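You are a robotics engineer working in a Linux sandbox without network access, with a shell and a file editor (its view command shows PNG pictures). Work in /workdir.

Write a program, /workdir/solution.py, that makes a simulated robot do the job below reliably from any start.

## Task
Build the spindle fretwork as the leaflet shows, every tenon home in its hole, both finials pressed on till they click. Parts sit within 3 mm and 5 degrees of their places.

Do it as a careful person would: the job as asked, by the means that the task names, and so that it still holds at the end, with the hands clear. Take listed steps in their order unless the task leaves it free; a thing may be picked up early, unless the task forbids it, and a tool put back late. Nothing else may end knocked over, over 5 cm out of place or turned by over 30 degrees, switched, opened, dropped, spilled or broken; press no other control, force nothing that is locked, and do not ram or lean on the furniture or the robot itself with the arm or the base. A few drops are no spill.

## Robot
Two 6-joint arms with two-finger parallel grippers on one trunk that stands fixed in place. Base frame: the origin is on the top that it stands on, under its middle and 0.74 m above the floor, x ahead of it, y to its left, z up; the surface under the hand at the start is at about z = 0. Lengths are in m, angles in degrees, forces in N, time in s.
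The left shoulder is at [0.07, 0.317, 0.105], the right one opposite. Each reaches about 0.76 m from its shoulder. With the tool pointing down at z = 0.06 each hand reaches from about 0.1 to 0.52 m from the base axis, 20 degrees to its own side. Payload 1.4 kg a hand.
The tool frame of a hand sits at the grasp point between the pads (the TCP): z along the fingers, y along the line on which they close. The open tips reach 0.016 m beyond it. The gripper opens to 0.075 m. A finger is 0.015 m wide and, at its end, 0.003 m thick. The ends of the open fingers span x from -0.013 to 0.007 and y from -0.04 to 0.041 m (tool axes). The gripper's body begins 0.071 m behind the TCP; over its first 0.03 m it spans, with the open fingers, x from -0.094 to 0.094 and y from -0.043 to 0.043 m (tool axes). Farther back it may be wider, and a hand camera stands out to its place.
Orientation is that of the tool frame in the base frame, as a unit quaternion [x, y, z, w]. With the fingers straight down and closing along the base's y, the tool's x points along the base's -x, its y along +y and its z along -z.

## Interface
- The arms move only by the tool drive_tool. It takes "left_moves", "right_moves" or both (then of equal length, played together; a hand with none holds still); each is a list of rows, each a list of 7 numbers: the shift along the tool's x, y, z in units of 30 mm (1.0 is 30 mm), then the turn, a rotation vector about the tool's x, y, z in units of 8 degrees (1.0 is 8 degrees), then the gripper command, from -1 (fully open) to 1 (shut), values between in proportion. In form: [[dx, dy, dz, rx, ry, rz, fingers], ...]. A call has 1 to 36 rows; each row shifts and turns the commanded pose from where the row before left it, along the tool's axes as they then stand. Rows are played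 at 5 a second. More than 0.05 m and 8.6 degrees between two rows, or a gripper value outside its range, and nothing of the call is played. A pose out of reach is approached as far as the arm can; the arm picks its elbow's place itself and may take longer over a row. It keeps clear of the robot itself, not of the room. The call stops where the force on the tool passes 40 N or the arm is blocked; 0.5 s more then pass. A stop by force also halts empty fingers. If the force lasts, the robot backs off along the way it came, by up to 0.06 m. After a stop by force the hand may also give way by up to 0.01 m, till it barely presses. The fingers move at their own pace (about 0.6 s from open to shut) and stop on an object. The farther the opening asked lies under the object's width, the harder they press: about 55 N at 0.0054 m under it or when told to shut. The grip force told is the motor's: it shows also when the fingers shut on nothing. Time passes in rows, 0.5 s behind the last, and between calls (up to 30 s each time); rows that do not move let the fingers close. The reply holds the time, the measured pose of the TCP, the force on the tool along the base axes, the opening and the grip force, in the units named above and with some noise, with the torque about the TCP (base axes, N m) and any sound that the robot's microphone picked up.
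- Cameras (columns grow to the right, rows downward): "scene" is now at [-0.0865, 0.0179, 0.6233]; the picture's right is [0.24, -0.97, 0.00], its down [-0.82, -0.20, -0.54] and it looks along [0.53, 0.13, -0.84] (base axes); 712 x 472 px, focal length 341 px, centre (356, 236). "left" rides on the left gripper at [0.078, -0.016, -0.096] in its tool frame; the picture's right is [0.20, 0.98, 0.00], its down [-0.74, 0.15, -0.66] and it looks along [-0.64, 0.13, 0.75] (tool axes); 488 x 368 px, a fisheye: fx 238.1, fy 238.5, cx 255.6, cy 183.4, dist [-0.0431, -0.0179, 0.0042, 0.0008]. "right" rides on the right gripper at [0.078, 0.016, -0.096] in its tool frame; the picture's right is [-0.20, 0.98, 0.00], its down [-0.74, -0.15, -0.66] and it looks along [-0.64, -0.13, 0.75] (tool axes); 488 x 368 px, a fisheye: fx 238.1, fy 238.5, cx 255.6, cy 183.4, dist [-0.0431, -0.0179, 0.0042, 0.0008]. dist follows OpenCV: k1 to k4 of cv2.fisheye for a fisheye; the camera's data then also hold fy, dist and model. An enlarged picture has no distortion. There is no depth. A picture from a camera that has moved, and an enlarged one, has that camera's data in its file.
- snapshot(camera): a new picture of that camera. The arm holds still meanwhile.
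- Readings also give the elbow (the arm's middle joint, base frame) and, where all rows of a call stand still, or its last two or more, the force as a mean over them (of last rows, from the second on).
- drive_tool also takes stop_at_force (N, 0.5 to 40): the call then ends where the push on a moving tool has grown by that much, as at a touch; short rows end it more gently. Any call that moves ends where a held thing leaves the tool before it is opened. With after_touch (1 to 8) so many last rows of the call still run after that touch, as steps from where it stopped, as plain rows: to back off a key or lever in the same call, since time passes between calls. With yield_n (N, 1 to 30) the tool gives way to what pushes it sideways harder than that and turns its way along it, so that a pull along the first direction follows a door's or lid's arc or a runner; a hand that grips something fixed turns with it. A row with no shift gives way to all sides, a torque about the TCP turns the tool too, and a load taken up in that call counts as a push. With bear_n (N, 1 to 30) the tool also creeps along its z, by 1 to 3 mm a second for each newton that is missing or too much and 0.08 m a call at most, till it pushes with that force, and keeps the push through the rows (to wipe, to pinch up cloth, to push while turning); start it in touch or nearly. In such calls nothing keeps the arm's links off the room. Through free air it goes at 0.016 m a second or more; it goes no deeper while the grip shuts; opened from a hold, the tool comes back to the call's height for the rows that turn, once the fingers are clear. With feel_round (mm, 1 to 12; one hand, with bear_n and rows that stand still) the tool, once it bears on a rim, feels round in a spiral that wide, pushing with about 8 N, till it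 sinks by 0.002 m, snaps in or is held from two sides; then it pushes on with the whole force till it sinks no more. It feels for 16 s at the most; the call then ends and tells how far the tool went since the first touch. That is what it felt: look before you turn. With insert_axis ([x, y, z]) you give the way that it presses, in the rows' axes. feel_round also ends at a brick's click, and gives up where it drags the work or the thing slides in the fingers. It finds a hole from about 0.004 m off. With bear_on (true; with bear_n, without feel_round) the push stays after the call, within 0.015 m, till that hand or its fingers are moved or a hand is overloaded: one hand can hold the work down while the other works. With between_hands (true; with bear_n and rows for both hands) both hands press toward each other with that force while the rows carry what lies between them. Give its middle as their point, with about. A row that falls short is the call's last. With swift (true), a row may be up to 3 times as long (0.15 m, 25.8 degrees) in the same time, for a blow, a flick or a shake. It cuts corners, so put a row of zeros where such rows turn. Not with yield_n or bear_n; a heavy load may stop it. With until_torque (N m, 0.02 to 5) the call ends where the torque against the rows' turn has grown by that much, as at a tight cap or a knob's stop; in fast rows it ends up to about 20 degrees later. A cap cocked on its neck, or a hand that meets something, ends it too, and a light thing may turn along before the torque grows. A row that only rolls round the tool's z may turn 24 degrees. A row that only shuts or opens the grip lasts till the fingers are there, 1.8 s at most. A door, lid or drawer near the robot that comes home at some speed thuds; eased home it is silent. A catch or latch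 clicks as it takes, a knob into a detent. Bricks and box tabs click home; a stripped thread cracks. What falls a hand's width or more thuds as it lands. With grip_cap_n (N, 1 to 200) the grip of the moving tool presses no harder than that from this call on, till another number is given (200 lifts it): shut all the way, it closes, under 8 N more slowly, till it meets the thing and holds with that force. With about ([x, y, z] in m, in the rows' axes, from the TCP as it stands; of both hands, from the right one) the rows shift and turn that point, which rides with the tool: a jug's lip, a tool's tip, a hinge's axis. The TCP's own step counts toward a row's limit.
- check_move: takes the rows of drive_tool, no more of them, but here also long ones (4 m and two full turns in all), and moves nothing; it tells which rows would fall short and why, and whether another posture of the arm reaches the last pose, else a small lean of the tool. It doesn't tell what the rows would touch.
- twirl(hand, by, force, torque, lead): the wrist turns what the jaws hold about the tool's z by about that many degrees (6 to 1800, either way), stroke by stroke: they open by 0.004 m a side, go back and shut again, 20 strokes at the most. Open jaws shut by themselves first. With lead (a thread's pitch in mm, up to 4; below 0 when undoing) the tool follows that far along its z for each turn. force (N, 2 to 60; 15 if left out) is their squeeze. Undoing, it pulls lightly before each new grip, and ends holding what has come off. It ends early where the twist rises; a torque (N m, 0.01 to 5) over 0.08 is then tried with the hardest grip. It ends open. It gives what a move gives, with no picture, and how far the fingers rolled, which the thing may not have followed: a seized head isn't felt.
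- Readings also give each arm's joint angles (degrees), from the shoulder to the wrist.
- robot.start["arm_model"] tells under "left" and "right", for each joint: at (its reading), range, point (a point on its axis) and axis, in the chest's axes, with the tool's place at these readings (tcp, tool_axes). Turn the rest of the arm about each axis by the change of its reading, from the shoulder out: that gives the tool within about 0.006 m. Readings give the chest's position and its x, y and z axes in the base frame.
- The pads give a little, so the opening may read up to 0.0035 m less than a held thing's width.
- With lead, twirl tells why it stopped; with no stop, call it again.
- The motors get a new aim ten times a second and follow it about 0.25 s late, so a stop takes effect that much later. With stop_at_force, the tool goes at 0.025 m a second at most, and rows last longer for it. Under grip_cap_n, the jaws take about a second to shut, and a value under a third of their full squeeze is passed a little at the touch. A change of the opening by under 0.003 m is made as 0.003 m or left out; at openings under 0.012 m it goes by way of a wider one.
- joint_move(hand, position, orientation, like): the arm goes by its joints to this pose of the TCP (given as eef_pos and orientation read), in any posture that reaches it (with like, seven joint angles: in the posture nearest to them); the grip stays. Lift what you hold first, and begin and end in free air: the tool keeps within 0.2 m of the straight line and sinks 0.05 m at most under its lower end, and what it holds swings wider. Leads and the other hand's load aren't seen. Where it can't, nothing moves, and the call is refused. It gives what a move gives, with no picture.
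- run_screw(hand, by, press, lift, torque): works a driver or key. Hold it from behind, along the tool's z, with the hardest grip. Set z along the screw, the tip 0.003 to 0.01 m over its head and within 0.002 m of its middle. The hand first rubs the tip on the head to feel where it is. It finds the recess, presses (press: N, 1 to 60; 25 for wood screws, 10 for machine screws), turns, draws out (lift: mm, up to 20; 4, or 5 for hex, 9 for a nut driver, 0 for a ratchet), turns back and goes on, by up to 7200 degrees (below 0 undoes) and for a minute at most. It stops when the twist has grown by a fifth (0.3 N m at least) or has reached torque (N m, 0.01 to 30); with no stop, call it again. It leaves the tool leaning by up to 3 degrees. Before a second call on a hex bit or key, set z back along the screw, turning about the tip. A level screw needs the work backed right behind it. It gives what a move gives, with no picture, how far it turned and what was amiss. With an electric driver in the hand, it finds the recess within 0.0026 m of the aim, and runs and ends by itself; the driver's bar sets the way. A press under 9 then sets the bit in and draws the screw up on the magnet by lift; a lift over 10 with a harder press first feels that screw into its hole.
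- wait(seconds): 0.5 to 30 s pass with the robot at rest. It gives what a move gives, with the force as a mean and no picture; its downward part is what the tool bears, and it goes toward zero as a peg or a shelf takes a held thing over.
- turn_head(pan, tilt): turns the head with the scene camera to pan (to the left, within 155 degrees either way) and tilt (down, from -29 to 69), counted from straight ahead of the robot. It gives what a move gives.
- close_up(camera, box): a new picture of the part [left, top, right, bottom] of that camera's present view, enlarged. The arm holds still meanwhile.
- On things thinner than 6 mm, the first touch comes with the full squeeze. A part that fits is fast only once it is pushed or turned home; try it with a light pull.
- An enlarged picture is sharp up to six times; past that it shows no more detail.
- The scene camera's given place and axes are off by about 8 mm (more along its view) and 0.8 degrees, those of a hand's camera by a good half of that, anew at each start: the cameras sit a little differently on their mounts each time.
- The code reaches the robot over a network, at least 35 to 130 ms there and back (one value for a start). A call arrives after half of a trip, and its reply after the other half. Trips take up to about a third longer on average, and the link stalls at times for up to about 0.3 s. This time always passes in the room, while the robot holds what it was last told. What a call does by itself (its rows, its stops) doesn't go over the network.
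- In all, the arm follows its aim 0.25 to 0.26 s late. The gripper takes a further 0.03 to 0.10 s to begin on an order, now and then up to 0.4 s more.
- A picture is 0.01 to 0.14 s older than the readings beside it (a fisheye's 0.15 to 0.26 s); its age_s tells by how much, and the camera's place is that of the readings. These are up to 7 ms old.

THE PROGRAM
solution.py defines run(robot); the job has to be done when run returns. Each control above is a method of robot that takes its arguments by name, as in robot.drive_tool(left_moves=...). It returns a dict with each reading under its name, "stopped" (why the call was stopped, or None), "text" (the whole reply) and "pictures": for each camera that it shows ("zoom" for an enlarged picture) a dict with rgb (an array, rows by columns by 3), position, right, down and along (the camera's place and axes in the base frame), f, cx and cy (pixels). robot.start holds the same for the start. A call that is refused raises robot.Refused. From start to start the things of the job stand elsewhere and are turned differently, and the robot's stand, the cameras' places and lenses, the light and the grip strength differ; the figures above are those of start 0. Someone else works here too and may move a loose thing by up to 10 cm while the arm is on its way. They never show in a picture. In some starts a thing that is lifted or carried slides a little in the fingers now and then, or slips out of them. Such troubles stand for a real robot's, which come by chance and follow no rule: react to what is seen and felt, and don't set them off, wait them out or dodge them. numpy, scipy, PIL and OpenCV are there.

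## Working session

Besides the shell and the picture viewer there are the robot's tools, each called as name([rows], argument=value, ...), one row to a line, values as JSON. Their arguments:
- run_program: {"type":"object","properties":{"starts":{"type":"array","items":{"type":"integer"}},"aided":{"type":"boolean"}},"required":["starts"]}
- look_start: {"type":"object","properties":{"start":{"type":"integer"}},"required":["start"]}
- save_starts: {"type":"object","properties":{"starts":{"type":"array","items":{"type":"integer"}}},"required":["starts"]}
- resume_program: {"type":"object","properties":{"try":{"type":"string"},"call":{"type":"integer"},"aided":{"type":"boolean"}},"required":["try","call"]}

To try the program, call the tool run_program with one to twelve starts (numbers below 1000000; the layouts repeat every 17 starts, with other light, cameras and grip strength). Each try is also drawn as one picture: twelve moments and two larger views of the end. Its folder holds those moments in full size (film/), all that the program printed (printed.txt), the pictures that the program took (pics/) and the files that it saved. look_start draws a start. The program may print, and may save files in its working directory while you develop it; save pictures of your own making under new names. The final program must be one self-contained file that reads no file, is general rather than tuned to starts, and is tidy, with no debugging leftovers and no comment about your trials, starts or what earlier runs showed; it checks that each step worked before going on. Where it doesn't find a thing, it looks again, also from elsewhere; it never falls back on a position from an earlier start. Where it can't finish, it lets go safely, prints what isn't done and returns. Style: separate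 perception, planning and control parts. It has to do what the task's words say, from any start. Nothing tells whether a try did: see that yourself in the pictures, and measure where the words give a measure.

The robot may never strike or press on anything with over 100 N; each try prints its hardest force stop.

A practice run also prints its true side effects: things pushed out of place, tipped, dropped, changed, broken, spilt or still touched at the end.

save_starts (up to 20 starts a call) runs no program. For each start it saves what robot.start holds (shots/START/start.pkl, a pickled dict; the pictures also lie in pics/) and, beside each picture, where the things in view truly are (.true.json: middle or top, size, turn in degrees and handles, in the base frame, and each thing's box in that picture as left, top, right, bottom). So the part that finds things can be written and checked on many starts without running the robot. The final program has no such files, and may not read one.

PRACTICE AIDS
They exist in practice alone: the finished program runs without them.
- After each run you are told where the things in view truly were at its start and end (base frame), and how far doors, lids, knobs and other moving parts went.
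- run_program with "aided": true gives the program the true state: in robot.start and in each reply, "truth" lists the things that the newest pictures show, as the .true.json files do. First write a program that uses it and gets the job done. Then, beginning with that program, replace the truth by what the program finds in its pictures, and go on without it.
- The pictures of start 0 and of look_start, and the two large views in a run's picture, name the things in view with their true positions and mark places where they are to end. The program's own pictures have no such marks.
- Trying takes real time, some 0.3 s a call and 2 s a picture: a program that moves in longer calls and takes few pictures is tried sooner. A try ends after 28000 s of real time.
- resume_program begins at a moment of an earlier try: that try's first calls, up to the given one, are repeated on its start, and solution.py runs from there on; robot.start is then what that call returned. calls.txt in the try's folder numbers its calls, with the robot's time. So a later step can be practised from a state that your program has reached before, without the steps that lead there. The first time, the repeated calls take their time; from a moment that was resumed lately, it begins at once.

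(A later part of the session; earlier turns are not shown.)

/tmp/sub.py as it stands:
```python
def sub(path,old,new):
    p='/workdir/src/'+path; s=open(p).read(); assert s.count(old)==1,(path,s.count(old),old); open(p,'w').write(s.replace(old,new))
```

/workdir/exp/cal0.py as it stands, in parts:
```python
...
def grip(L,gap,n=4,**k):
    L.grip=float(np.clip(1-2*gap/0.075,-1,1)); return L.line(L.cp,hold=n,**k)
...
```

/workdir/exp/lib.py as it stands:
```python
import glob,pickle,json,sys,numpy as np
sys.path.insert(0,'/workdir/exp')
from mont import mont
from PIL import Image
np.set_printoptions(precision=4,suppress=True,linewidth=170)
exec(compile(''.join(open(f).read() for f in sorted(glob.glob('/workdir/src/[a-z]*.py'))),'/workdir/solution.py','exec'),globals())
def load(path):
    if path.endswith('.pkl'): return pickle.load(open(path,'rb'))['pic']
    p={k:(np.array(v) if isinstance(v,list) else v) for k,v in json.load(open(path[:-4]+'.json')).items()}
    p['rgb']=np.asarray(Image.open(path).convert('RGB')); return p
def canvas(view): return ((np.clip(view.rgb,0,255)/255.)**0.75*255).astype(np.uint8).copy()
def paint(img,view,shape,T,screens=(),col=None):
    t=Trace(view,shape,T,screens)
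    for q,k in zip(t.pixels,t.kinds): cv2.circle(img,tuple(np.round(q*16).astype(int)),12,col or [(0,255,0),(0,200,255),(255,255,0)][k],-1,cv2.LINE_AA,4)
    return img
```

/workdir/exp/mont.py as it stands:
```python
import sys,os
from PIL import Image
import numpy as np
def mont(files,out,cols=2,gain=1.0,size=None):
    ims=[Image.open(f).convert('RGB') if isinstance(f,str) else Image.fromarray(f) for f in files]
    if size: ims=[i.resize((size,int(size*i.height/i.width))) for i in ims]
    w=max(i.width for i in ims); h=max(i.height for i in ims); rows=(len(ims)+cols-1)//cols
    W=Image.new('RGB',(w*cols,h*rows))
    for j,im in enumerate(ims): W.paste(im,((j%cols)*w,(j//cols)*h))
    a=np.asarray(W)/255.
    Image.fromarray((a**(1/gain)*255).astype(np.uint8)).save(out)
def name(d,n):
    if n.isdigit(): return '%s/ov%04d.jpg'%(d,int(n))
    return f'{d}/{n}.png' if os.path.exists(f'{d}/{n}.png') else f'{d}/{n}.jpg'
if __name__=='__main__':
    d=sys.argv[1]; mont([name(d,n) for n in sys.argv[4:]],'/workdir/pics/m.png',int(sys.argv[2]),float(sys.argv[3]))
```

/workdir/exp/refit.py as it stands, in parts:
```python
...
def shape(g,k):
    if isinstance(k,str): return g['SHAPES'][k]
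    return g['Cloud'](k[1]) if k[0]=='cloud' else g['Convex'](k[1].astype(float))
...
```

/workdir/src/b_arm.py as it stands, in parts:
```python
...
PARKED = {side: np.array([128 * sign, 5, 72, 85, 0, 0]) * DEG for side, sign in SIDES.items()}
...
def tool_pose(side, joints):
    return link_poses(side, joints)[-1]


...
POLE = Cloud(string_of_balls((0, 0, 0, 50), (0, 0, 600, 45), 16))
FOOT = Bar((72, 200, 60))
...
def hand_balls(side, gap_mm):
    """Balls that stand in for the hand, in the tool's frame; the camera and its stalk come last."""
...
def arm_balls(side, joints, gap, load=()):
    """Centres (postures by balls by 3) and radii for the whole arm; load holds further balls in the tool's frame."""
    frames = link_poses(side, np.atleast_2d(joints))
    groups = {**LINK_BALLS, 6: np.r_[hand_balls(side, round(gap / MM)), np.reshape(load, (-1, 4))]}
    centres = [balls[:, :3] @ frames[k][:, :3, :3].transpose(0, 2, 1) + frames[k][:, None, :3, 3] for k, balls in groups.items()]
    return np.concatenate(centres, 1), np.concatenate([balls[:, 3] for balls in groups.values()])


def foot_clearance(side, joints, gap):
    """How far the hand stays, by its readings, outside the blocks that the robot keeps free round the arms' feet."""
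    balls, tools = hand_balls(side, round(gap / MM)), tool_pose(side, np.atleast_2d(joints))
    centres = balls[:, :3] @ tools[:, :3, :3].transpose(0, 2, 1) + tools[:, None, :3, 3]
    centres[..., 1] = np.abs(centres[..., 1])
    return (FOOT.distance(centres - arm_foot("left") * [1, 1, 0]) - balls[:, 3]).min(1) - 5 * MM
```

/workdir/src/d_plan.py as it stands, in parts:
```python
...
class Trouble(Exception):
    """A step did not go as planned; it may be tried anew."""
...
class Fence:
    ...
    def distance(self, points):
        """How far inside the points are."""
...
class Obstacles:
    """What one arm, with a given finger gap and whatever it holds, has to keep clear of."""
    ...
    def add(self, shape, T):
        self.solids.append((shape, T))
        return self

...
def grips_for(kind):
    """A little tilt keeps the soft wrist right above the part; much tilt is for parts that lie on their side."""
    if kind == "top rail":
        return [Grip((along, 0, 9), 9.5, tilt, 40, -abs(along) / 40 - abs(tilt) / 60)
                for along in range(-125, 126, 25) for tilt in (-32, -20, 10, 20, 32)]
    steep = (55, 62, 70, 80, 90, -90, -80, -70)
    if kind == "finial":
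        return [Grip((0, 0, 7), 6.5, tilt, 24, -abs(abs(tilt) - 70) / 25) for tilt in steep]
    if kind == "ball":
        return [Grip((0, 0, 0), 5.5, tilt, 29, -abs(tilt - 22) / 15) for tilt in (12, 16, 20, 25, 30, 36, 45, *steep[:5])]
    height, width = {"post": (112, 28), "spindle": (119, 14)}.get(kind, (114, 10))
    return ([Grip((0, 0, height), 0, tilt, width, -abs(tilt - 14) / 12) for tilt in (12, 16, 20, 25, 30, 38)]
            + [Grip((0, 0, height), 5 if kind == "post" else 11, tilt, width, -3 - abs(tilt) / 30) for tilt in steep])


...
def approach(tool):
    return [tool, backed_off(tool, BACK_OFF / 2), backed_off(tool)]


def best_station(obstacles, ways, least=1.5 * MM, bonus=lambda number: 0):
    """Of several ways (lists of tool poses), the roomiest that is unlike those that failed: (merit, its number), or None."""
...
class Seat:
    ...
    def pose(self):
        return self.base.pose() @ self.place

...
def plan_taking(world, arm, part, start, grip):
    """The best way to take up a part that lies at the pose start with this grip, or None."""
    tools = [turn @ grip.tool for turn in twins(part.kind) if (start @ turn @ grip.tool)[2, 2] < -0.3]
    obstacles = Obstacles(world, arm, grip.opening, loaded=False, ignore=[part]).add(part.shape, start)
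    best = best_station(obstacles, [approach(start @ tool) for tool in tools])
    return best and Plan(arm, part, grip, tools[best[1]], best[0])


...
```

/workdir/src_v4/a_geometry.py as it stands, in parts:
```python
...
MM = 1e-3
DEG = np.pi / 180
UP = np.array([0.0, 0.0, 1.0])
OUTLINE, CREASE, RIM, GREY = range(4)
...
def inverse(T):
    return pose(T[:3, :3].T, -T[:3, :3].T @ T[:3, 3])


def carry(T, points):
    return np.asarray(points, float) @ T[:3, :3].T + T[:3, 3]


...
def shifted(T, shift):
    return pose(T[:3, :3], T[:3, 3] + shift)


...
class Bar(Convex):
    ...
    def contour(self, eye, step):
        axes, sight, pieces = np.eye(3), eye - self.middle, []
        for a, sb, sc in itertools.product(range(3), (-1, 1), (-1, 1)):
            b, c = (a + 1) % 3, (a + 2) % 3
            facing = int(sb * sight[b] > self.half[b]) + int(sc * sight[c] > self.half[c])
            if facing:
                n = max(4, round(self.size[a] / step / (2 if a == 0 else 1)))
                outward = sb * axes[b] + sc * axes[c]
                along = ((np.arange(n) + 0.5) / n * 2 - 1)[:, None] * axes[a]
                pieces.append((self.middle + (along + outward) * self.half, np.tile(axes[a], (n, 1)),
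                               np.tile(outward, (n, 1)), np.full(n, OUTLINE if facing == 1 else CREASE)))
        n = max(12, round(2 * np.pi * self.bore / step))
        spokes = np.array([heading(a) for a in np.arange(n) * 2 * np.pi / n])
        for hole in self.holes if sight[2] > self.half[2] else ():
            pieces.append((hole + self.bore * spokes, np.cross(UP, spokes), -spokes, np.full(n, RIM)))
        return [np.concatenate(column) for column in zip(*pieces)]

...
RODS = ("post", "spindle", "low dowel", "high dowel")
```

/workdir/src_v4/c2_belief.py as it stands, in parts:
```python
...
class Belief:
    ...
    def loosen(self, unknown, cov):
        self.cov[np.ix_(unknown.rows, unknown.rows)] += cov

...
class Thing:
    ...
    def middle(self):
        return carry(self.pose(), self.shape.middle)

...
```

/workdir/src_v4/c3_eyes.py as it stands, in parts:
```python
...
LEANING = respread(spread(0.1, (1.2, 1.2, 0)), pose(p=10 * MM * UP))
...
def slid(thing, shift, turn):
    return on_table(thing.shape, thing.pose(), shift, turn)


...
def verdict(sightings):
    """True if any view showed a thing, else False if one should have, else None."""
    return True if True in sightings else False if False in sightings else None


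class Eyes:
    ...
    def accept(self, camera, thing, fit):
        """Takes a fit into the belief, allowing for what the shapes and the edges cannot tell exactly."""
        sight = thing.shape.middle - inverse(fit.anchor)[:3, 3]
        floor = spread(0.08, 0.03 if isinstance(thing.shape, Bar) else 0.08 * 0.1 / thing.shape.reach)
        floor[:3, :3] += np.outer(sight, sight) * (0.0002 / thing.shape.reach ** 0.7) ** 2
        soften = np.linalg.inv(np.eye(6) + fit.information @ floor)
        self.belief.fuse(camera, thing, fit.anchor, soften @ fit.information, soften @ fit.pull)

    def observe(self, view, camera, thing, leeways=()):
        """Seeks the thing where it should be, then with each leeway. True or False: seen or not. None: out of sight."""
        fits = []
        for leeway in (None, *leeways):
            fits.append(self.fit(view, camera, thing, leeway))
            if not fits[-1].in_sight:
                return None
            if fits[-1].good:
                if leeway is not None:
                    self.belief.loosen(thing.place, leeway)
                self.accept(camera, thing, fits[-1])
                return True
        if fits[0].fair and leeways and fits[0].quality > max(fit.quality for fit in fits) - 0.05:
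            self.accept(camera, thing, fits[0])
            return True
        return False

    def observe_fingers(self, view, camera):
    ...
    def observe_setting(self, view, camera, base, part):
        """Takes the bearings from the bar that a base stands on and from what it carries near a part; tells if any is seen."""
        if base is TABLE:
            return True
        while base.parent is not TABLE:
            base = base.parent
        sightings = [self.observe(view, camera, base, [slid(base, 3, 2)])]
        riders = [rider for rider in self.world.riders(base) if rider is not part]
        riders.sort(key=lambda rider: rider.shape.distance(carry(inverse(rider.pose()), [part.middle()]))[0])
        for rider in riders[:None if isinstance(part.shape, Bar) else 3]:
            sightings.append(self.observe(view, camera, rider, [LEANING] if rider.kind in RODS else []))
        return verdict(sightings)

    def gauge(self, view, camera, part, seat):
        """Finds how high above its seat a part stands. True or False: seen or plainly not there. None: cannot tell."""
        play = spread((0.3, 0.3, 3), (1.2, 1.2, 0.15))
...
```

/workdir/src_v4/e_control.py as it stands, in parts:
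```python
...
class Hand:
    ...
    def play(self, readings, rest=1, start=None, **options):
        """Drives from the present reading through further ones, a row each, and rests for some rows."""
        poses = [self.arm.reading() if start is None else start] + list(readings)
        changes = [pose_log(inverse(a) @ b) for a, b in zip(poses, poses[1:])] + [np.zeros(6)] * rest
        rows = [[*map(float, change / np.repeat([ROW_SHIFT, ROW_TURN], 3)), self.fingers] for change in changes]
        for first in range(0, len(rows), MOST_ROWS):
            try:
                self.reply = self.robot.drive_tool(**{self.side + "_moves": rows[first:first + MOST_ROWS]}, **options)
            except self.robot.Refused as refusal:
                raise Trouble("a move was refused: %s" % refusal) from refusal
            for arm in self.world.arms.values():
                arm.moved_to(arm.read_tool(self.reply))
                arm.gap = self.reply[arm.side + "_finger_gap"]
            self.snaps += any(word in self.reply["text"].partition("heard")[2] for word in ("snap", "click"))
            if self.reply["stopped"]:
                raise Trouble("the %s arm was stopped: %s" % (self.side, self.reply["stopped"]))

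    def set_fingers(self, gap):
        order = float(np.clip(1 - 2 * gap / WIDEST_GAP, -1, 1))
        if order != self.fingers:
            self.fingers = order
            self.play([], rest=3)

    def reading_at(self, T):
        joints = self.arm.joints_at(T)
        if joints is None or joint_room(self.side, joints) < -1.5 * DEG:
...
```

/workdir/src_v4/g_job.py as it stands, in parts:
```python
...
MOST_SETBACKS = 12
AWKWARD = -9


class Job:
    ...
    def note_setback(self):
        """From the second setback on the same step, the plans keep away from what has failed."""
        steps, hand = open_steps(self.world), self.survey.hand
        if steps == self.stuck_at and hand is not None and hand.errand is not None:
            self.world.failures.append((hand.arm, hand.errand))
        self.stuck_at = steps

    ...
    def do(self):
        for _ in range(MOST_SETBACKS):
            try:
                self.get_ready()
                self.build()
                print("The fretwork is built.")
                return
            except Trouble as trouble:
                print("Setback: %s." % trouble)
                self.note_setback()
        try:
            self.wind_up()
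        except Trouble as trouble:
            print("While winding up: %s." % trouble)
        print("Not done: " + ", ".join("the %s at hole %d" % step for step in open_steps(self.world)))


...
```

```bash
cd /workdir; export OMP_NUM_THREADS=1; cat > /tmp/p7.py <<'E'
import sys; sys.path.insert(0,'/workdir/exp')
from lib import *
np.set_printoptions(precision=1,suppress=True,linewidth=200)
for d in sorted(glob.glob('runs/02[56]_start*')):
    R=pickle.load(open(d+'/rec.pkl','rb'))['joints']
    out=[]
    for call,side,cmd,j,*rest,goal in R:
        f=foot_clearance(side,j,.045)[0]/MM
        if f<4: out.append('%d:%.1f/%s'%(call,f,'%.1f'%(foot_clearance(side,goal,.045)[0]/MM) if goal is not None else '-'))
    print(d,' '.join(out))
E
python3 /tmp/p7.py; sed -n 368,400p runs/026_start29/log.txt | cut -c1-200; cat src/c1_align.py
```

```text
runs/025_start15 
runs/025_start3 
runs/025_start4 470:0.4/0.8 471:0.8/0.8 472:1.9/-
runs/025_start9 
runs/026_start17 344:-1.9/-2.3 345:-1.9/-2.3 346:-2.2/-2.3 347:-3.0/-
runs/026_start18 
runs/026_start19 
runs/026_start22 
runs/026_start23 
runs/026_start24 
runs/026_start25 
runs/026_start27 
runs/026_start28 
runs/026_start29 417:3.5/2.1 421:3.9/-0.0 423:3.0/- 424:3.7/7.1
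runs/026_start30 
runs/026_start31 
#425    fit l ball q0.86 n187 s35 d9.1/1.1 NO
#425    fit l ball+ q0.86 n194 s8 d9.2/1.6 
#425 picked gap 28.3 off [2.1 0.1 8.8] axis 1.5
#425 == advance ball 6 t=735
#425 put left ball tilt20 w29 merit -1.2 at [116.  165.9  20.3] -> [359.1 168.6  66.9]
#427    fit l ball q0.92 n138 s11 d0.1/1.8 
#427    fit l low dowel q0.94 n146 s1 d1.5/0.3 
#427    fit l post q0.74 n102 s3 d0.6/0.1 
#427    fit l spindle q0.93 n175 s3 d0.1/0.3 
#427   over seat [ -3.3  -0.6 107.9] lean 1.5 doubt 0.6
#430    fit l ball q0.91 n143 s4 d0.1/0.8 
#430    fit l low dowel q0.94 n130 s1 d0.7/0.1 
#430    fit l post q0.79 n102 s8 d0.2/0.4 
#430    fit l spindle q0.92 n177 s3 d0.2/0.3 
#430   over seat [ -0.4   0.1 102.7] lean 0.5 doubt 0.6
#436   push end 109.0 firm inf most 7 -> 107.1 | 115.3:1N(-0,0;0) 114.1:1N(0,-0;0) 111.2:1N(-0,-0;0) 108.6:1N(0,1;0) 107.1:-1N(1,-0;0)
#455   push end 68.0 firm 4 most 22 -> 65.8 | 104.7:1N(-0,-0;0) 104.4:2N(-0,-0;0) 104.2:7N(2,-1;1) 103.7:9N(-0,-1;0) 103.2:10N(-2,0;1) 103.0:14N(-3,1;1) 101.7:16N(-4,1;1) 100.6:17N(-1,0;0) 98.6:16N(0,
#458    fit l bottom rail q0.97 n50 s1 d1.1/0.2 
#458    fit l low dowel q0.81 n148 s2 d0.6/0.0 
#458    fit l post q0.74 n236 s0 d0.2/0.0 
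#458    fit l spindle q0.89 n168 s1 d0.4/0.1 
#458    try l ball q0.93 n71 s4 o0.79 [360.4 169.2 130.6]  
#458   judge left ball True h [63.6] tip  home False  TRUE [354. 172. 131.] tilt 1
#458 == advance ball 6 t=794
#458 press left ball tilt28 w12 merit -3.2 at [360.3 169.2 130.7]
#461    fit l bottom rail q0.96 n48 s8 d2.2/0.6 
#461    fit l low dowel q0.84 n142 s2 d0.6/0.2 
#461    fit l post q0.79 n206 s5 d1.0/0.4 
#461    fit l spindle q0.88 n166 s1 d0.4/0.1 
#461    try l ball q0.95 n69 s2 o0.77 [360.5 169.5 130.6]  
#461   judge left ball True h [63.6] tip  home False  TRUE [354. 172. 131.] tilt 1
#491   push end 0.0 firm 5 most 29 -> -1.5 | 64.9:2N(0,-0;0) 64.6:1N(0,-1;0) 64.2:5N(3,-1;1) 63.8:4N(2,-0;1) 63.9:5N(2,-1;1) 63.1:9N(-2,-0;1) 62.5:13N(-5,1;1) 61.4:16N(-4,-0;1) 59.9:17N(-2,0;1) 57.5:1
#494    fit l bottom rail q0.96 n35 s0 d0.4/0.3 


# ======================================================================================
# Perception: laying a shape over a picture
# ======================================================================================

def woodness(rgb):
    """How much redder than grey each colour is: near 0 on the table, 0.3 to 0.6 on wood."""
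    return (2 * rgb[..., 0] - rgb[..., 1] - rgb[..., 2]) / (rgb.sum(-1) + 12)


def is_wood(redness):
    return np.clip((redness - 0.08) / 0.12, 0, 1)


class View:
    """A distortion-free picture. Points handed to it are in its camera's frame."""

    def __init__(self, picture, balance):
        self.focal, self.centre = picture["f"], np.array([picture["cx"], picture["cy"]])
        self.size = np.array(picture["rgb"].shape[1::-1])
        self.rgb = cv2.GaussianBlur(picture["rgb"].astype(np.float32), (0, 0), 0.9) * np.float32(balance)
        red, green, blue = cv2.split(self.rgb)
        self.colour = cv2.merge([(red + green + blue) / 3, 1.2 * (red - blue), 1.2 * (red - green)])
        self.traits = cv2.merge([np.log(self.colour[..., 0] + 10), woodness(self.rgb)])

    def project(self, points):
        return points[..., :2] / np.maximum(points[..., 2:], 5 * MM) * self.focal + self.centre

    def holds(self, pixels, border=3):
        return ((pixels > border) & (pixels < self.size - 1 - border)).all(-1)

    @staticmethod
    def read(image, pixels):
        return cv2.remap(image, pixels.astype(np.float32), None, cv2.INTER_LINEAR, borderMode=cv2.BORDER_REPLICATE)

    def edge_likeness(self, pixels, normals, kinds, across, scale):
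        """From 0 to 1: how well the colours on both sides of each pixel suit an edge of that kind; scale: pixels to a metre."""
        steps = (-across, across, -max(2.5 * across, 2.5 * MM * scale))
        inner, outer, deep = (self.read(self.traits, pixels + step * normals) for step in steps)
        darker, redder = inner[..., 0] - outer[..., 0], inner[..., 1] - outer[..., 1]
        contrast = np.tanh(np.hypot(darker / 0.25, redder / 0.15))
        parting = np.clip(redder / 0.15, 0, 1)
        likeness = np.where(kinds == OUTLINE, contrast * (0.6 + 0.4 * parting), 0.6 * contrast * (1 - 0.7 * parting))
        likeness = np.where(kinds == RIM, np.tanh(np.maximum(darker, 0) / 0.35), likeness)
        # Colour washes out in the sheen along the edge of a dark part and is lost in deep shadow.
        wood, black = is_wood(inner[..., 1]), np.clip((np.log(40) - inner[..., 0]) / 0.5, 0, 1)
        may_be_wood = np.maximum(wood, 0.75 * np.maximum(is_wood(deep[..., 1]), black))
        return np.where(kinds == GREY, contrast * (1 - wood) * np.where(darker < 0, 1, 0.6), likeness * may_be_wood)


def camera_pose(picture):
    u, _, v = np.linalg.svd(np.c_[picture["right"], picture["down"], picture["along"]])
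    return pose(u @ v, picture["position"])


class Trace:
    """The edges that a shape at pose T should show in a view; screens are (shape, pose) that may hide it."""

    def __init__(self, view, shape, T, screens=(), pitch=5.0):
        self.view, self.T = view, T
        eye = inverse(T)[:3, 3]
        self.scale = view.focal / max(np.linalg.norm(eye - shape.middle), 0.06)
        points, tangents, outward, kinds = shape.contour(eye, max(pitch / self.scale, shape.reach / 120))
        seen = carry(T, points)
        keep = (seen[:, 2] > 0.02) & view.holds(view.project(seen))
        self.share = keep.mean() if len(keep) else 0.0
        for screen, place in screens:
            back = inverse(place)
            keep[keep] = ~screen.hides(back[:3, 3], carry(back, seen[keep]), 1.2 * MM)
        self.open_share = keep.mean() if len(keep) else 0.0
        self.points, self.kinds, seen = points[keep], kinds[keep], seen[keep]
        self.pixels = view.project(seen)
        along = unit(view.project(seen + 1e-4 * tangents[keep] @ T[:3, :3].T) - self.pixels)
        out = view.project(seen + 1e-4 * outward[keep] @ T[:3, :3].T) - self.pixels
        self.normals = along[:, ::-1] * [1, -1]
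        self.normals *= np.where((self.normals * out).sum(1) < 0, -1, 1)[:, None]
        pull = np.c_[self.normals, -(self.normals * seen[:, :2]).sum(1) / seen[:, 2]] * view.focal / seen[:, 2:] @ T[:3, :3]
        self.slopes = np.c_[pull, np.cross(self.points, pull)]

    def __len__(self):
        return len(self.points)

    def likeness(self, poses, across, most=140):
        """Mean edge likeness of these edge points for each of many poses."""
        pick = slice(None, None, 1 + len(self) // most)
        scores = []
        for part in np.array_split(poses, 1 + len(poses) // 4000):
            pixels = self.view.project(self.points[pick] @ part[:, :3, :3].transpose(0, 2, 1) + part[:, None, :3, 3])
            score = self.view.edge_likeness(pixels, self.normals[pick], self.kinds[pick], across, self.scale)
            scores.append(np.where(self.view.holds(pixels, 0), score, 0.2).mean(1))
        return np.concatenate(scores)

    def find_edges(self, leeway):
        """For each edge point, the offset (pixels, outward) of the best edge near it and a weight."""
        view, rows = self.view, np.arange(len(self))
        t = np.arange(-int(2.5 * leeway) - 3, int(2.5 * leeway) + 4)
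        normals = self.normals[:, None]
        line, side = self.pixels[:, None] + normals * t[:, None], normals[..., ::-1] * [1.5, -1.5]
        colours = sum(view.read(view.colour, line + k * side) for k in (-1, 0, 1))
        steep = np.linalg.norm(colours[:, 2:] - colours[:, :-2], axis=2)
        peaks = (steep[:, 1:-1] >= steep[:, 2:]) & (steep[:, 1:-1] > steep[:, :-2])
        sharp = np.tanh(steep[:, 1:-1] / (colours[:, 2:-2, 0] + 40) / 0.1)
        merit = peaks * sharp * view.edge_likeness(line[:, 2:-2], normals, self.kinds[:, None], 2.5 + view.focal / 2500, self.scale)
        best = (merit * np.exp(-0.5 * (t[2:-2] / leeway) ** 2)).argmax(1)
        a, b, c = (steep[rows, best + k] for k in range(3))
        return t[best + 2] + np.clip(0.5 * (a - c) / np.minimum(a - 2 * b + c, -1e-6), -1, 1), np.tanh(merit[rows, best] / 0.3)


class Fit:
    """A shape's pose T in a view, with what the edges alone say about its change from the anchor pose."""

    def __init__(self, T, anchor=None, information=None, pull=None, quality=0.0, edges=0, surprise=0.0, open_share=0.0):
        self.T, self.anchor, self.information, self.pull = T, anchor, information, pull
        self.quality, self.edges, self.surprise, self.open_share = quality, edges, surprise, open_share

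    @property
    def merit(self):
        return self.quality - 0.004 * self.surprise

    @property
    def in_sight(self):
        return self.edges >= 25

    @property
    def good(self):
        return self.in_sight and self.quality > 0.55 and self.surprise < 25

    @property
    def fair(self):
        return self.in_sight and self.quality > 0.42 and self.surprise < 12


def many_poses(T, changes):
    poses = np.tile(np.eye(4), (len(changes), 1, 1))
    poses[:, :3, :3], poses[:, :3, 3] = Rotation.from_rotvec(changes[:, 3:]).as_matrix(), changes[:, :3]
    return T @ poses


def search(trace, cov):
    """Likely poses around the traced one, by a random search that narrows; also the leeway left (pixels)."""
    values, vectors = np.linalg.eigh(cov)
    root = vectors * np.sqrt(np.maximum(values, 0))
    effect, mix = np.linalg.eigh(root.T @ trace.slopes.T @ trace.slopes @ root / len(trace))
    effect, modes = np.sqrt(np.maximum(effect, 1e-9)), root @ mix
    level = effect.max()
    if level < 2.5:
        return [trace.T], max(2.0, 1.5 * level)
    rng = np.random.default_rng(0)
    kept, draws = np.zeros((1, 6)), int(np.clip(12 * np.prod(np.maximum(effect / 6, 1)), 400, 4000))
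    while level > 1.5:
        noise = rng.normal(size=(draws, 6)) * np.minimum(1.3 * level / effect, 1.3) * (effect > 0.7)
        trial = np.r_[kept, kept[np.arange(draws) % len(kept)] + noise]
        across = float(np.clip(level / 2, 2, max(2, 3.5 * MM * trace.scale)))
        score = trace.likeness(many_poses(trace.T, trial @ modes.T), across) - 0.003 * (trial ** 2).sum(1)
        kept, level = [], level * 0.55
        for candidate in trial[np.argsort(-score)[:150]]:
            if len(kept) < 8 and all(np.linalg.norm((candidate - other) * effect) > 0.7 * level + 2 for other in kept):
                kept.append(candidate)
        kept, draws = np.array(kept), 500
    return list(many_poses(trace.T, kept[:3] @ modes.T)), 4.0


def refine(view, shape, expected, cov, T, screens, leeway):
    """Pulls the pose T onto the nearest edges, held by the expected pose and its covariance."""
    stiffness = np.zeros((7, 7))
    stiffness[:6, :6], stiffness[6, 6] = np.linalg.inv(cov + spread(0.01, 0.001)), 1 / 0.3 ** 2
    for leeway in (leeway, leeway, 0.7 * leeway + 0.5, 2.2, 1.8, 1.5):
        trace = Trace(view, shape, T, screens)
        if len(trace) < 12:
            return Fit(T)
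        offsets, merit = trace.find_edges(leeway)
        slopes = np.c_[trace.slopes, np.isin(trace.kinds, (OUTLINE, GREY))]
        gone, step = np.r_[pose_log(inverse(expected) @ T), 0], np.zeros(7)
        noise = np.hypot(0.3, 0.06 * MM * trace.scale) * np.sqrt(max(1, len(trace) / 80))
        for _ in range(5):
            weights = merit / (1 + ((offsets - slopes @ step) / (0.45 * leeway)) ** 2) ** 1.5 / noise ** 2
            information = (slopes.T * weights) @ slopes
            step = np.linalg.solve(information + stiffness, (slopes.T * weights) @ offsets - stiffness @ gone)
        T = T @ pose_exp(step[:6])
    pull = (slopes.T * weights) @ offsets
    bias = information[:6, 6] / (information[6, 6] + stiffness[6, 6])
    telling = np.where((trace.kinds == CREASE) | (trace.kinds == RIM) & isinstance(shape, Turned), 0.2, 1.0)
    close = np.abs(offsets - slopes @ step) < 0.9 + 0.1 * MM * trace.scale
    total = (gone + step)[:6]
    return Fit(T, trace.T, information[:6, :6] - np.outer(bias, information[6, :6]), pull[:6] - bias * pull[6],
               np.average(close * merit, weights=telling), len(trace), total @ stiffness[:6, :6] @ total, trace.open_share)


def align(view, shape, expected, cov, screens=()):
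    """The best fit of a shape that is expected at some pose, give or take the covariance."""
    target = carry(expected, shape.middle)

    def in_the_way(screen, T):
        middle = carry(T, screen.middle)
        along = np.clip(middle @ target / (target @ target), 0, 1)
        return np.linalg.norm(middle - along * target) < screen.reach + shape.reach + 0.02

    screens = [screen for screen in screens if in_the_way(*screen)]
    trace = Trace(view, shape, expected, screens)
    if len(trace) < 12:
        return Fit(expected)
    roam = cov.copy()
    if isinstance(shape, Turned):
        roam[5], roam[:, 5] = 0, 0
    starts, leeway = search(trace, roam)
    return max((refine(view, shape, expected, cov, T, screens, leeway) for T in starts), key=lambda fit: fit.merit)
```

```bash
cd /workdir; export OMP_NUM_THREADS=1; cat > /tmp/p8.py <<'E'
import sys; sys.path.insert(0,'/workdir/exp')
from lib import *
np.set_printoptions(precision=1,suppress=True,linewidth=200)
for d,calls in (('026_start30',(528,529,530,531,532,571,573,576,594,597)),('026_start29',(417,419,420,421,422,423)),('026_start17',(344,345,346,347))):
    R=pickle.load(open('runs/'+d+'/rec.pkl','rb'))['joints']
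    for call,side,cmd,j,*rest,goal in R:
        if call in calls:
            T=tool_pose(side,j); g=goal if goal is not None else j
            c,r=arm_balls(side,g,.045); c=c[0]; o='left' if side=='right' else 'right'; c2,r2=arm_balls(o,PARKED[o],.075)
            dd=cdist(c,c2[0])-r[:,None]-r2; own=cdist(c[22:],c[:10])-r[22:,None]-r[:10]; pole=POLE.distance(c)-r
            print(d,call,side,T[:3,3]/MM,'goal',tool_pose(side,g)[:3,3]/MM,'z',T[:3,2]*100,'x',T[:3,0]*100,j/DEG,'foot %.1f %.1f'%(foot_clearance(side,j,.045)[0]/MM,foot_clearance(side,g,.045)[0]/MM),'other %.0f'%(dd.min()/MM),np.array(np.unravel_index(dd.argmin(),dd.shape)),'own %.0f'%(own.min()/MM),'pole %.0f'%(pole.min()/MM),pole.argmin())
E
python3 /tmp/p8.py; grep -n "cal " runs/026_start30/log.txt runs/026_start29/log.txt
```

```text
026_start30 529 right [140.2 218.7  49.2] goal [134.4 227.8  28.1] z [-22.7  35.9 -90.6] x [ 52.1 -74.1 -42.4] [ 79.1  51.   48.8  61.4 -16.9 -42.9] foot 6.7 -6.5 other 14 [103   2] own 208 pole 22 11
026_start30 530 right [140.2 218.8  49.2] goal [134.4 227.8  28.1] z [-22.7  35.9 -90.6] x [ 52.1 -74.1 -42.4] [ 79.1  51.1  48.7  61.4 -16.9 -42.9] foot 6.7 -6.5 other 14 [103   2] own 208 pole 22 11
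026_start30 531 right [140.1 218.8  49.1] goal [134.4 227.8  28.1] z [-22.7  35.9 -90.6] x [ 52.1 -74.1 -42.4] [ 79.1  51.   48.8  61.3 -16.9 -42.9] foot 6.6 -6.5 other 14 [103   2] own 208 pole 22 11
026_start30 532 right [140.1 218.8  49.1] goal [134.4 227.8  28.1] z [-22.7  35.9 -90.6] x [ 52.1 -74.1 -42.4] [ 79.1  51.   48.8  61.3 -16.9 -42.9] foot 6.6 -6.5 other 14 [103   2] own 208 pole 22 11
026_start30 571 right [138.5 218.3  53. ] goal [132.9 228.9  41.6] z [-20.2  55.  -81. ] x [ 34.6 -73.4 -58.4] [ 78.1  37.6  74.7  36.2 -18.1 -31.1] foot 7.4 0.5 other 25 [103   2] own 253 pole 27 12
026_start30 573 right [138.5 218.3  53. ] goal [128.2 239.1  27.5] z [-20.2  55.  -81. ] x [ 34.6 -73.4 -58.4] [ 78.1  37.6  74.7  36.2 -18.1 -31.1] foot 7.4 -7.4 other 11 [103   2] own 255 pole 23 11
026_start30 576 right [138.7 219.   52.2] goal [128.2 239.1  27.5] z [-20.2  55.  -81. ] x [ 34.6 -73.4 -58.4] [ 78.1  37.8  74.5  36.2 -18.2 -31.1] foot 7.3 -7.4 other 11 [103   2] own 255 pole 23 11
026_start30 594 right [139.  230.9  42.6] goal [128.5 240.2  27.5] z [-39.3  45.5 -79.9] x [ 57.  -56.2 -60. ] [ 76.   47.1  60.1  49.4 -29.4 -52.2] foot 7.2 -5.0 other 24 [103   2] own 237 pole 33 11
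026_start30 597 right [139.  230.9  42.7] goal [128.5 240.2  27.5] z [-39.3  45.5 -79.9] x [ 57.  -56.2 -60. ] [ 76.   47.1  60.1  49.4 -29.4 -52.2] foot 7.3 -5.0 other 24 [103   2] own 237 pole 33 11
026_start29 417 left [117.3 159.8  36.9] goal [116.3 161.5  37.1] z [-12.8 -31.  -94.2] x [ 55.6  76.4 -32.7] [-66.1 -35.4 148.4  53.2  14.   57.4] foot 3.5 2.1 other 354 [118   1] own 14 pole 85 116
026_start29 419 left [117.2 154.9  30.8] goal [112.8 155.4  20. ] z [-12.2 -32.2 -93.9] x [ 55.9  75.9 -33.3] [-67.1 -34.8 149.7  50.3  13.8  56.6] foot 4.1 -0.0 other 346 [118   1] own 19 pole 78 116
026_start29 420 left [117.1 154.9  30.8] goal [113.  155.5  20.1] z [-12.2 -32.2 -93.9] x [ 55.9  75.9 -33.3] [-67.1 -34.9 149.7  50.3  13.8  56.6] foot 4.0 -0.0 other 346 [118   1] own 19 pole 78 116
026_start29 421 left [117.1 155.   30.7] goal [113.  155.5  20.1] z [-12.2 -32.2 -93.9] x [ 55.9  75.9 -33.3] [-67.1 -34.9 149.7  50.3  13.8  56.6] foot 3.9 -0.0 other 346 [118   1] own 19 pole 78 116
026_start29 422 left [117.1 155.   30.7] goal [113.  155.5  20.1] z [-12.1 -31.9 -94. ] x [ 56.  76. -33.] [-67.2 -34.7 149.7  50.3  13.6  56.5] foot 4.0 -0.0 other 346 [118   1] own 19 pole 78 116
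026_start29 423 left [117.3 155.9  30.1] goal [117.3 155.9  30.1] z [-12.5 -32.  -93.9] x [ 55.7  76.1 -33.3] [-66.7 -34.8 149.8  50.4  14.   56.9] foot 3.0 3.0 other 349 [118   1] own 18 pole 81 116
026_start17 344 left [163.3  90.5  16.9] goal [164.7  89.3  16.9] z [ 18.2 -35.  -91.9] x [-42.   81.7 -39.4] [-63.9 -15.4 143.6  28.6  -0.6  -1.1] foot -1.9 -2.3 other 293 [114   1] own 25 pole 87 119
026_start17 345 left [164.2  90.8  16.9] goal [164.6  89.4  16.9] z [ 18.2 -34.9 -91.9] x [-42.3  81.6 -39.4] [-63.7 -15.4 143.6  28.6  -0.5  -1. ] foot -1.9 -2.3 other 293 [114   1] own 25 pole 87 119
026_start17 346 left [164.   90.7  16.7] goal [164.6  89.4  16.9] z [ 17.7 -35.3 -91.9] x [-42.4  81.5 -39.5] [-63.5 -15.4 143.7  28.5  -0.   -0.8] foot -2.2 -2.3 other 293 [114   1] own 25 pole 87 119
026_start17 347 left [163.9  89.1  16.4] goal [163.9  89.1  16.4] z [ 17.6 -36.1 -91.6] x [-41.6  81.6 -40.1] [-63.6 -15.4 143.9  27.9   0.2  -0.5] foot -3.0 -3.0 other 293 [114   1] own 24 pole 86 119
runs/026_start30/log.txt:49:#29 cal left off [-0.1  0.2 -0.   6.8 -0.2 -5.2] [0.4 0.3 0.8 0.6 0.2 0.3] mount [ 0.3  3.3  4.9 -0.1  0.3  0.5] [0.4 0.6 0.6]
runs/026_start30/log.txt:446:#381 cal right off [ 0.2  1.  -0.3 -1.3 -0.5  5.1] [0.4 0.3 0.8 0.7 0.2 0.3] mount [ 3.7 -6.1  2.6 -0.3 -0.2  0.3] [0.4 0.6 0.6]
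runs/026_start29/log.txt:50:#29 cal left off [ 0.8  0.3  0.3  1.1  2.3 -4. ] [0.4 0.4 0.8 0.6 0.2 0.3] mount [ 1.8  0.5  5.9  0.1 -0.2  0.3] [0.4 0.6 0.5]
```

```bash
cd /workdir; export OMP_NUM_THREADS=1; cat > /tmp/p9.py <<'E'
import sys; sys.path.insert(0,'/workdir/exp')
from lib import *
np.set_printoptions(precision=0,suppress=True,linewidth=220)
J,y=pickle.load(open('/tmp/Jy.pkl','rb'))
ex=[];ey=[]
for d,calls in (('026_start30',(529,571,594)),('026_start29',(419,)),('026_start17',(344,))):
    for call,side,cmd,j,*rest,goal in pickle.load(open('runs/'+d+'/rec.pkl','rb'))['joints']:
        if call in calls: ex.append(j if side=='left' else j*[-1,1,1,1,-1,-1]); ey.append(d!='026_start17')
J=np.r_[J,ex]; y=np.r_[y,ey]
B=hand_balls('left',45)/MM; print(len(B))
T=tool_pose('left',J)
C=B[:,:3]@T[:,:3,:3].transpose(0,2,1)+T[:,None,:3,3]/MM; C[...,1]=abs(C[...,1])
D=FOOT.distance((C-[60,300,0])*MM)/MM-B[:,3]
for i in range(-5,0):
    k=np.argsort(D[i])[:3]; print(y[i],[(B[a].round().tolist(),round(D[i,a]),C[i,a].round().tolist()) for a in k])
un=np.sort(D[~y],0)[:3]
for a in range(len(B)): 
    if B[a,1]>=0: print(B[a],un[:,a],end=' | ')
thr=un[0]
c,r=arm_balls('left',J,.045)
own=(np.linalg.norm(c[:,22:,None]-c[:,None,:10],axis=3)-r[22:,None]-r[:10]).min((1,2))/MM
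pole=np.array([(POLE.distance(x)-r).min() for x in c])/MM
m=y&(own>-5)&(pole>3)
print(); print(np.sort((D-thr).min(1)[m])); print(np.sort(D.min(1)[m])); print(np.sort(D.min(1)[~y])[:40])
E
python3 /tmp/p9.py
```

```text
124
True [([-19.0, -25.0, -4.0, 3.0], 12, [110.0, 217.0, 61.0]), ([-27.0, -26.0, -12.0, 3.0], 13, [108.0, 219.0, 71.0]), ([-21.0, -26.0, -12.0, 3.0], 14, [111.0, 215.0, 68.0])]
True [([-19.0, -25.0, -4.0, 3.0], 12, [110.0, 220.0, 67.0]), ([-13.0, -25.0, 3.0, 2.0], 13, [111.0, 220.0, 57.0]), ([-14.0, -25.0, -4.0, 3.0], 13, [111.0, 216.0, 63.0])]
True [([-27.0, -26.0, -12.0, 3.0], 12, [110.0, 223.0, 67.0]), ([-19.0, -25.0, -4.0, 3.0], 13, [111.0, 223.0, 56.0]), ([-21.0, -26.0, -12.0, 3.0], 14, [113.0, 219.0, 64.0])]
True [([-1.0, -30.0, -42.0, 8.0], 9, [97.0, 185.0, 68.0]), ([1.0, -29.0, -31.0, 6.0], 12, [98.0, 181.0, 57.0]), ([-2.0, -32.0, -54.0, 10.0], 13, [96.0, 189.0, 79.0])]
False [([88.0, -16.0, -106.0, 18.0], 3, [93.0, 192.0, 80.0]), ([88.0, -16.0, -106.0, 8.0], 13, [93.0, 192.0, 80.0]), ([76.0, -14.0, -108.0, 8.0], 23, [99.0, 184.0, 86.0])]
[-5. 24. 14.  2.] [ 9. 16. 17.] | [-1. 24. 14.  2.] [ 8. 15. 18.] | [ 3. 24. 14.  2.] [ 7. 13. 17.] | [-9. 24.  9.  2.] [13. 14. 22.] | [-3. 24.  9.  2.] [11. 18. 18.] | [ 3. 24.  9.  2.] [10. 14. 20.] | [-13.  25.   3.   2.] [10. 20. 25.] | [-8. 25.  3.  2.] [15. 17. 24.] | [-3. 25.  3.  2.] [15. 20. 20.] | [ 3. 25.  3.  2.] [13. 16. 19.] | [-19.  25.  -4.   3.] [ 7. 21. 27.] | [-14.  25.  -4.   3.] [12. 25. 25.] | [-8. 25. -4.  3.] [17. 21. 25.] | [-3. 25. -4.  3.] [19. 22. 22.] | [ 3. 25. -4.  3.] [17. 18. 20.] | [-27.  26. -12.   3.] [ 3. 15. 31.] | [-21.  26. -12.   3.] [ 8. 19. 31.] | [-15.  26. -12.   3.] [13. 24. 30.] | [ -9.  26. -12.   3.] [18. 26. 27.] | [ -3.  26. -12.   3.] [23. 24. 24.] | [  2.  26.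 -12.   3.] [20. 21. 22.] | [-36.  27. -21.   5.] [ 2. 15. 24.] | [-30.  27. -21.   5.] [ 4. 17. 30.] | [-23.  27. -21.   5.] [ 9. 20. 35.] | [-17.  27. -21.   5.] [14. 24. 34.] | [-11.  27. -21.   5.] [20. 29. 29.] | [ -5.  27. -21.   5.] [25. 26. 29.] | [  2.  27. -21.   5.] [24. 25. 25.] | [-47.  29. -31.   6.] [10. 14. 22.] | [-38.  29. -31.   6.] [ 9. 22. 23.] | [-28.  29. -31.   6.] [10. 23. 32.] | [-19.  29. -31.   6.] [16. 28. 32.] | [ -9.  29. -31.   6.] [24. 29. 31.] | [  1.  29. -31.   6.] [21. 26. 29.] | [-60.  30. -42.   8.] [13. 22. 23.] | [-48.  30. -42.   8.] [19. 20. 28.] | [-36.  30. -42.   8.] [18. 27. 30.] | [-24.  30. -42.   8.] [20. 30. 32.] | [-13.  30. -42.   8.] [26. 27. 28.] | [ -1.  30. -42.   8.] [17. 25. 26.] | [-74.  32. -54.  10.] [ 5. 13. 14.] | [-59.  32. -54.  10.] [20. 23. 25.] | [-45.  32. -54.  10.] [28. 29. 33.] | [-31.  32. -54.  10.] [28. 28. 37.] | [-16.  32. -54.  10.] [25. 26. 32.] | [ -2.  32. -54.  10.] [14. 22. 29.] | [-80.   0. -79.  16.] [11. 25. 26.] | [-80.  18. -79.  16.] [12. 14. 15.] | [-80.  36. -79.  16.] [ 9. 13. 15.] | [-56.   0. -79.  16.] [26. 32. 35.] | [-56.  18. -79.  16.] [26. 32. 36.] | [-56.  36. -79.  16.] [18. 19. 23.] | [-31.   0. -79.  16.] [36. 47. 47.] | [-31.  18. -79.  16.] [38. 43. 45.] | [-31.  36. -79.  16.] [21. 26. 31.] | [ -7.   0. -79.  16.] [33. 38. 41.] | [ -7.  18. -79.  16.] [28. 39. 39.] | [ -7.  36. -79.  16.] [19. 23. 24.] | [ -44.    0. -105.   33.] [ 8. 27. 35.] | [ -44.    0. -130.   33.] [16. 37. 44.] | [  -5.    0. -123.    8.] [52. 57. 62.] | 
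[-51. -48. -46. -39. -36. -35. -33. -32. -29. -28. -28. -28. -27. -27. -26. -25. -25. -24. -23. -23. -22. -22. -21. -21. -21. -19. -18. -17. -17. -16. -15. -15. -14. -14. -13. -13. -12. -12. -12. -12. -10. -10.  -8.
  -7.  -7.  -5.  -5.  -3.   1.   5.   8.   8.]
[-34. -29. -28. -26. -23. -21. -21. -21. -18. -18. -18. -17. -16. -16. -16. -15. -15. -13. -13. -12. -12. -12. -12. -11. -11.  -9.  -8.  -7.  -7.  -6.  -4.  -4.  -4.  -4.  -3.  -3.  -2.  -2.  -0.   1.   3.   3.   4.
   5.   7.   7.   9.   9.  12.  12.  12.  13.]
[ 1.  2.  2.  3.  3.  3.  3.  5.  5.  5.  6.  6.  7.  7.  8.  8.  8.  8.  9.  9. 10. 10. 10. 11. 11. 13. 13. 13. 13. 13. 14. 14. 14. 14. 15. 15. 15. 15. 15. 16.]
```

```bash
cd /tmp; cat > /tmp/e8.py <<'E'
from sub import sub
sub('b_arm.py',"balls[:, 3]).min(1) - 5 * MM","balls[:, 3]).min(1) - 13 * MM")
sub('a_geometry.py','''            if facing:
                n = max(4, round(self.size[a] / step / (2 if a == 0 else 1)))
                outward = sb * axes[b] + sc * axes[c]
                along = ((np.arange(n) + 0.5) / n * 2 - 1)[:, None] * axes[a]
                pieces.append((self.middle + (along + outward) * self.half, np.tile(axes[a], (n, 1)),
                               np.tile(outward, (n, 1)), np.full(n, OUTLINE if facing == 1 else CREASE)))
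''','''            n = max(4, round(self.size[a] / step / (2 if a == 0 else 1))) if facing else 0
            outward = sb * axes[b] + sc * axes[c]
            along = ((np.arange(n) + 0.5) / n * 2 - 1)[:, None] * axes[a]
            pieces.append((self.middle + (along + outward) * self.half, np.tile(axes[a], (n, 1)),
                           np.tile(outward, (n, 1)), np.full(n, OUTLINE if facing == 1 else CREASE)))
''')
sub('d_plan.py',"width, -abs(tilt - 14) / 12) for tilt","width, -(abs(tilt - 14) / 12) ** 1.7) for tilt")
sub('d_plan.py','''    obstacles = Obstacles(world, arm, grip.opening, loaded=False, ignore=[part]).add(part.shape, start)
    best = best_station(obstacles, [approach(start @ tool) for tool in tools])
''','''    obstacles = Obstacles(world, arm, grip.opening, loaded=False, ignore=[part]).add(part.shape, start)
    lift = (31 if part.kind in RODS and start[2, 2] > 0.9 else 12) * MM * UP
    best = best_station(obstacles, [approach(start @ tool) + [shifted(start @ tool, lift)] for tool in tools])
''')
sub('e_control.py','''                raise Trouble("the %s arm was stopped: %s" % (self.side, self.reply["stopped"]))
''','''                raise Trouble("the %s arm was stopped: %s" % (self.side, self.reply["stopped"]))
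            if "would meet" in self.reply["text"]:
                self.shun_errand()
                raise Trouble("the %s arm would come too near the robot itself" % self.side)

    def shun_errand(self):
        """Makes further plans keep away from the pose that this hand last set out for."""
        if self.errand is not None:
            self.world.failures.append((self.arm, self.errand))
''')
sub('g_job.py','''        if steps == self.stuck_at and hand is not None and hand.errand is not None:
            self.world.failures.append((hand.arm, hand.errand))
''','''        if steps == self.stuck_at and hand is not None:
            hand.shun_errand()
''')
sub('c3_eyes.py','''        """Seeks the thing where it should be, then with each leeway. True or False: seen or not. None: out of sight."""
        fits = []
        for leeway in (None, *leeways):
            fits.append(self.fit(view, camera, thing, leeway))
            if not fits[-1].in_sight:
                return None
            if fits[-1].good:
                if leeway is not None:
                    self.belief.loosen(thing.place, leeway)
                self.accept(camera, thing, fits[-1])
                return True
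        if fits[0].fair''','''        """Seeks the thing where it should be, then with each leeway. True or False: seen or not. None: out of sight."""
        fits = []
        for leeway, wider in itertools.zip_longest((None, *leeways), leeways):
            fit = self.fit(view, camera, thing, leeway)
            if not fit.in_sight:
                return None
            if fit.good:
                rival = fit if wider is None or fit.quality > 0.8 else self.fit(view, camera, thing, wider)
                if rival.good and rival.quality > fit.quality + 0.1:
                    fit, leeway = rival, wider
                if leeway is not None:
                    self.belief.loosen(thing.place, leeway)
                self.accept(camera, thing, fit)
                return True
            fits.append(fit)
        if fits[0].fair''')
sub('c3_eyes.py','''        sightings = [self.observe(view, camera, base, [slid(base, 3, 2)])]
        riders = [rider for rider in self.world.riders(base) if rider is not part]
        riders.sort(key=lambda rider: rider.shape.distance(carry(inverse(rider.pose()), [part.middle()]))[0])
        for rider in riders[:None if isinstance(part.shape, Bar) else 3]:
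            sightings.append(self.observe(view, camera, rider, [LEANING] if rider.kind in RODS else []))
        return verdict(sightings)
''','''        riders = [rider for rider in self.world.riders(base) if rider is not part]
        riders.sort(key=lambda rider: rider.shape.distance(carry(inverse(rider.pose()), [part.middle()]))[0])
        sightings = {rider: self.observe(view, camera, rider) for rider in riders[:None if isinstance(part.shape, Bar) else 3]}
        for thing in [base] + [rider for rider, seen in sightings.items() if seen is False]:
            leeways = [slid(base, 3, 2)] if thing is base else [LEANING] if thing.kind in RODS else []
            sightings[thing] = self.observe(view, camera, thing, leeways)
        return verdict(sightings.values())
''')
sub('g_job.py','''            except Trouble as trouble:
                print("Setback''','''            except MISHAPS as trouble:
                print("Setback''')
sub('g_job.py','''        except Trouble as trouble:
            print("While''','''        except MISHAPS as trouble:
            print("While''')
sub('g_job.py','''AWKWARD = -9
''','''AWKWARD = -9
MISHAPS = (Trouble, ValueError, cv2.error)  # the last two come of a fit that runs away
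''')
E
python3 /tmp/e8.py; cd /workdir; export OMP_NUM_THREADS=1; (cd exp; python3 t6.py 12 13 0 1 2 3 4 5 > /tmp/t6a.txt 2>&1 &  python3 t6.py 6 7 8 9 10 11 14 15 16 > /tmp/t6b.txt 2>&1 &) ; grep -n -B8 -A3 "TROUBLE" runs/026_start17/log.txt runs/026_start31/log.txt | cut -c1-190 | sed 's/runs.026_start//; s/.log.txt//'
```

```text
17-413-#446    fit l spindle q0.88 n189 s1 d0.4/0.2 
17-414-#446    fit l spindle q0.85 n192 s0 d0.3/0.1 
17-415-#446    try l ball q0.98 n66 s9 o0.77 [316.7 215.5 108.7]  
17-416-#446   judge left ball True h [-0.1] tip  home True  TRUE [311. 213. 109.] tilt 2
17-417-#446 == advance ball 6 t=816
17-418-#446 pick left ball tilt25 w29 merit -2.4 at [474.6 515.7  12.9]
17-419-#449    fit l ball q0.00 n215 s0 d0.0/0.0 NO
17-420-#449    fit l ball+ q0.00 n215 s0 d0.0/0.0 NO
17:421:#449 TROUBLE in pick the ball is not where it was
17-422-#449 == get_ready
17-423-#452    fit s bottom rail q0.95 n236 s5 d1.1/0.3 
17-424-#453    fit s top rail q0.99 n282 s0 d0.2/0.0 
--
31-594-#645    fit r rack q0.98 n50 s2 d1.1/0.2 
31-595-#647    fit r rack q0.95 n42 s2 d2.1/0.4 
31-596-#647    fit r bottom rail q0.93 n54 s0 d0.4/0.1 
31-597-#647 cal right off [ 0.1  0.5  0.3 -0.7  0.5  0. ] [0.4 0.3 0.8 0.7 0.2 0.3] mount [  0.3   2.5 -10.4   0.3  -0.2  -0.3] [0.5 0.6 0.6]
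31-598-#647 pick right finial tilt90 w24 merit -7.4 at [ 477.6 -250.5   12. ]
31-599-#650    fit r finial q0.00 n294 s0 d0.0/0.0 NO
31-600-#650    fit r finial+ q0.00 n294 s0 d0.0/0.0 NO
31-601-#650    fit r finial+ q0.00 n294 s0 d0.0/0.0 NO
31:602:#650 TROUBLE in pick the finial is not where it was
31-603-#650 == get_ready
31-604-#653    fit s bottom rail q0.96 n204 s2 d0.5/0.2 
31-605-#654    fit s rack q0.79 n214 s3 d0.6/0.2 
```

```bash
cd /workdir; tail -42 runs/026_start29/log.txt | cut -c1-170; ls runs/026_start29/ov*.jpg | tail -4
```

```text
  File "solution.py", line 2323, in advance
    self.fetch(seat)
    ~~~~~~~~~~^^^^^^
  File "solution.py", line 2285, in fetch
    self.handling.pick(self.survey.hand, plan)
    ~~~~~~~~~~~~~~~~~~^^^^^^^^^^^^^^^^^^^^^^^^
  File "solution.py", line 2508, in g
    try: r=f(self,*a,**k)
           ~^^^^^^^^^^^^^
  File "solution.py", line 2098, in pick
    self.lift_clear(hand, part, 0 if base is TABLE else base.shape.size[2])
    ~~~~~~~~~~~~~~~^^^^^^^^^^^^^^^^^^^^^^^^^^^^^^^^^^^^^^^^^^^^^^^^^^^^^^^^
  File "solution.py", line 2105, in lift_clear
    self.sight_held(hand, part)
    ~~~~~~~~~~~~~~~^^^^^^^^^^^^
  File "solution.py", line 2508, in g
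    try: r=f(self,*a,**k)
           ~^^^^^^^^^^^^^
  File "solution.py", line 2074, in sight_held
    held.append(self.eyes.observe(view, camera, part, () if verdict(held) else leeways))
                ~~~~~~~~~~~~~~~~~^^^^^^^^^^^^^^^^^^^^^^^^^^^^^^^^^^^^^^^^^^^^^^^^^^^^^^
  File "solution.py", line 1052, in observe
    fits.append(self.fit(view, camera, thing, leeway))
                ~~~~~~~~^^^^^^^^^^^^^^^^^^^^^^^^^^^^^
  File "solution.py", line 2447, in fit
    f=_fit(self,view,camera,thing,leeway)
  File "solution.py", line 1032, in fit
    return align(view, thing.shape, expected, cov, self.world.screens(camera, thing))
  File "solution.py", line 2484, in align
    f=_align(view,shape,expected,cov,screens)
  File "solution.py", line 670, in align
    return max((refine(view, shape, expected, cov, T, screens, leeway) for T in starts), key=lambda fit: fit.merit)
  File "solution.py", line 670, in <genexpr>
    return max((refine(view, shape, expected, cov, T, screens, leeway) for T in starts), key=lambda fit: fit.merit)
                ~~~~~~^^^^^^^^^^^^^^^^^^^^^^^^^^^^^^^^^^^^^^^^^^^^^^^^
  File "solution.py", line 632, in refine
    trace = Trace(view, shape, T, screens)
  File "solution.py", line 527, in __init__
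    points, tangents, outward, kinds = shape.contour(eye, max(pitch / self.scale, shape.reach / 120))
    ^^^^^^^^^^^^^^^^^^^^^^^^^^^^^^^^
ValueError: not enough values to unpack (expected 4, got 0)

runs/026_start29/ov0504.jpg
runs/026_start29/ov0508.jpg
runs/026_start29/ov0510.jpg
runs/026_start29/ov0514.jpg
```

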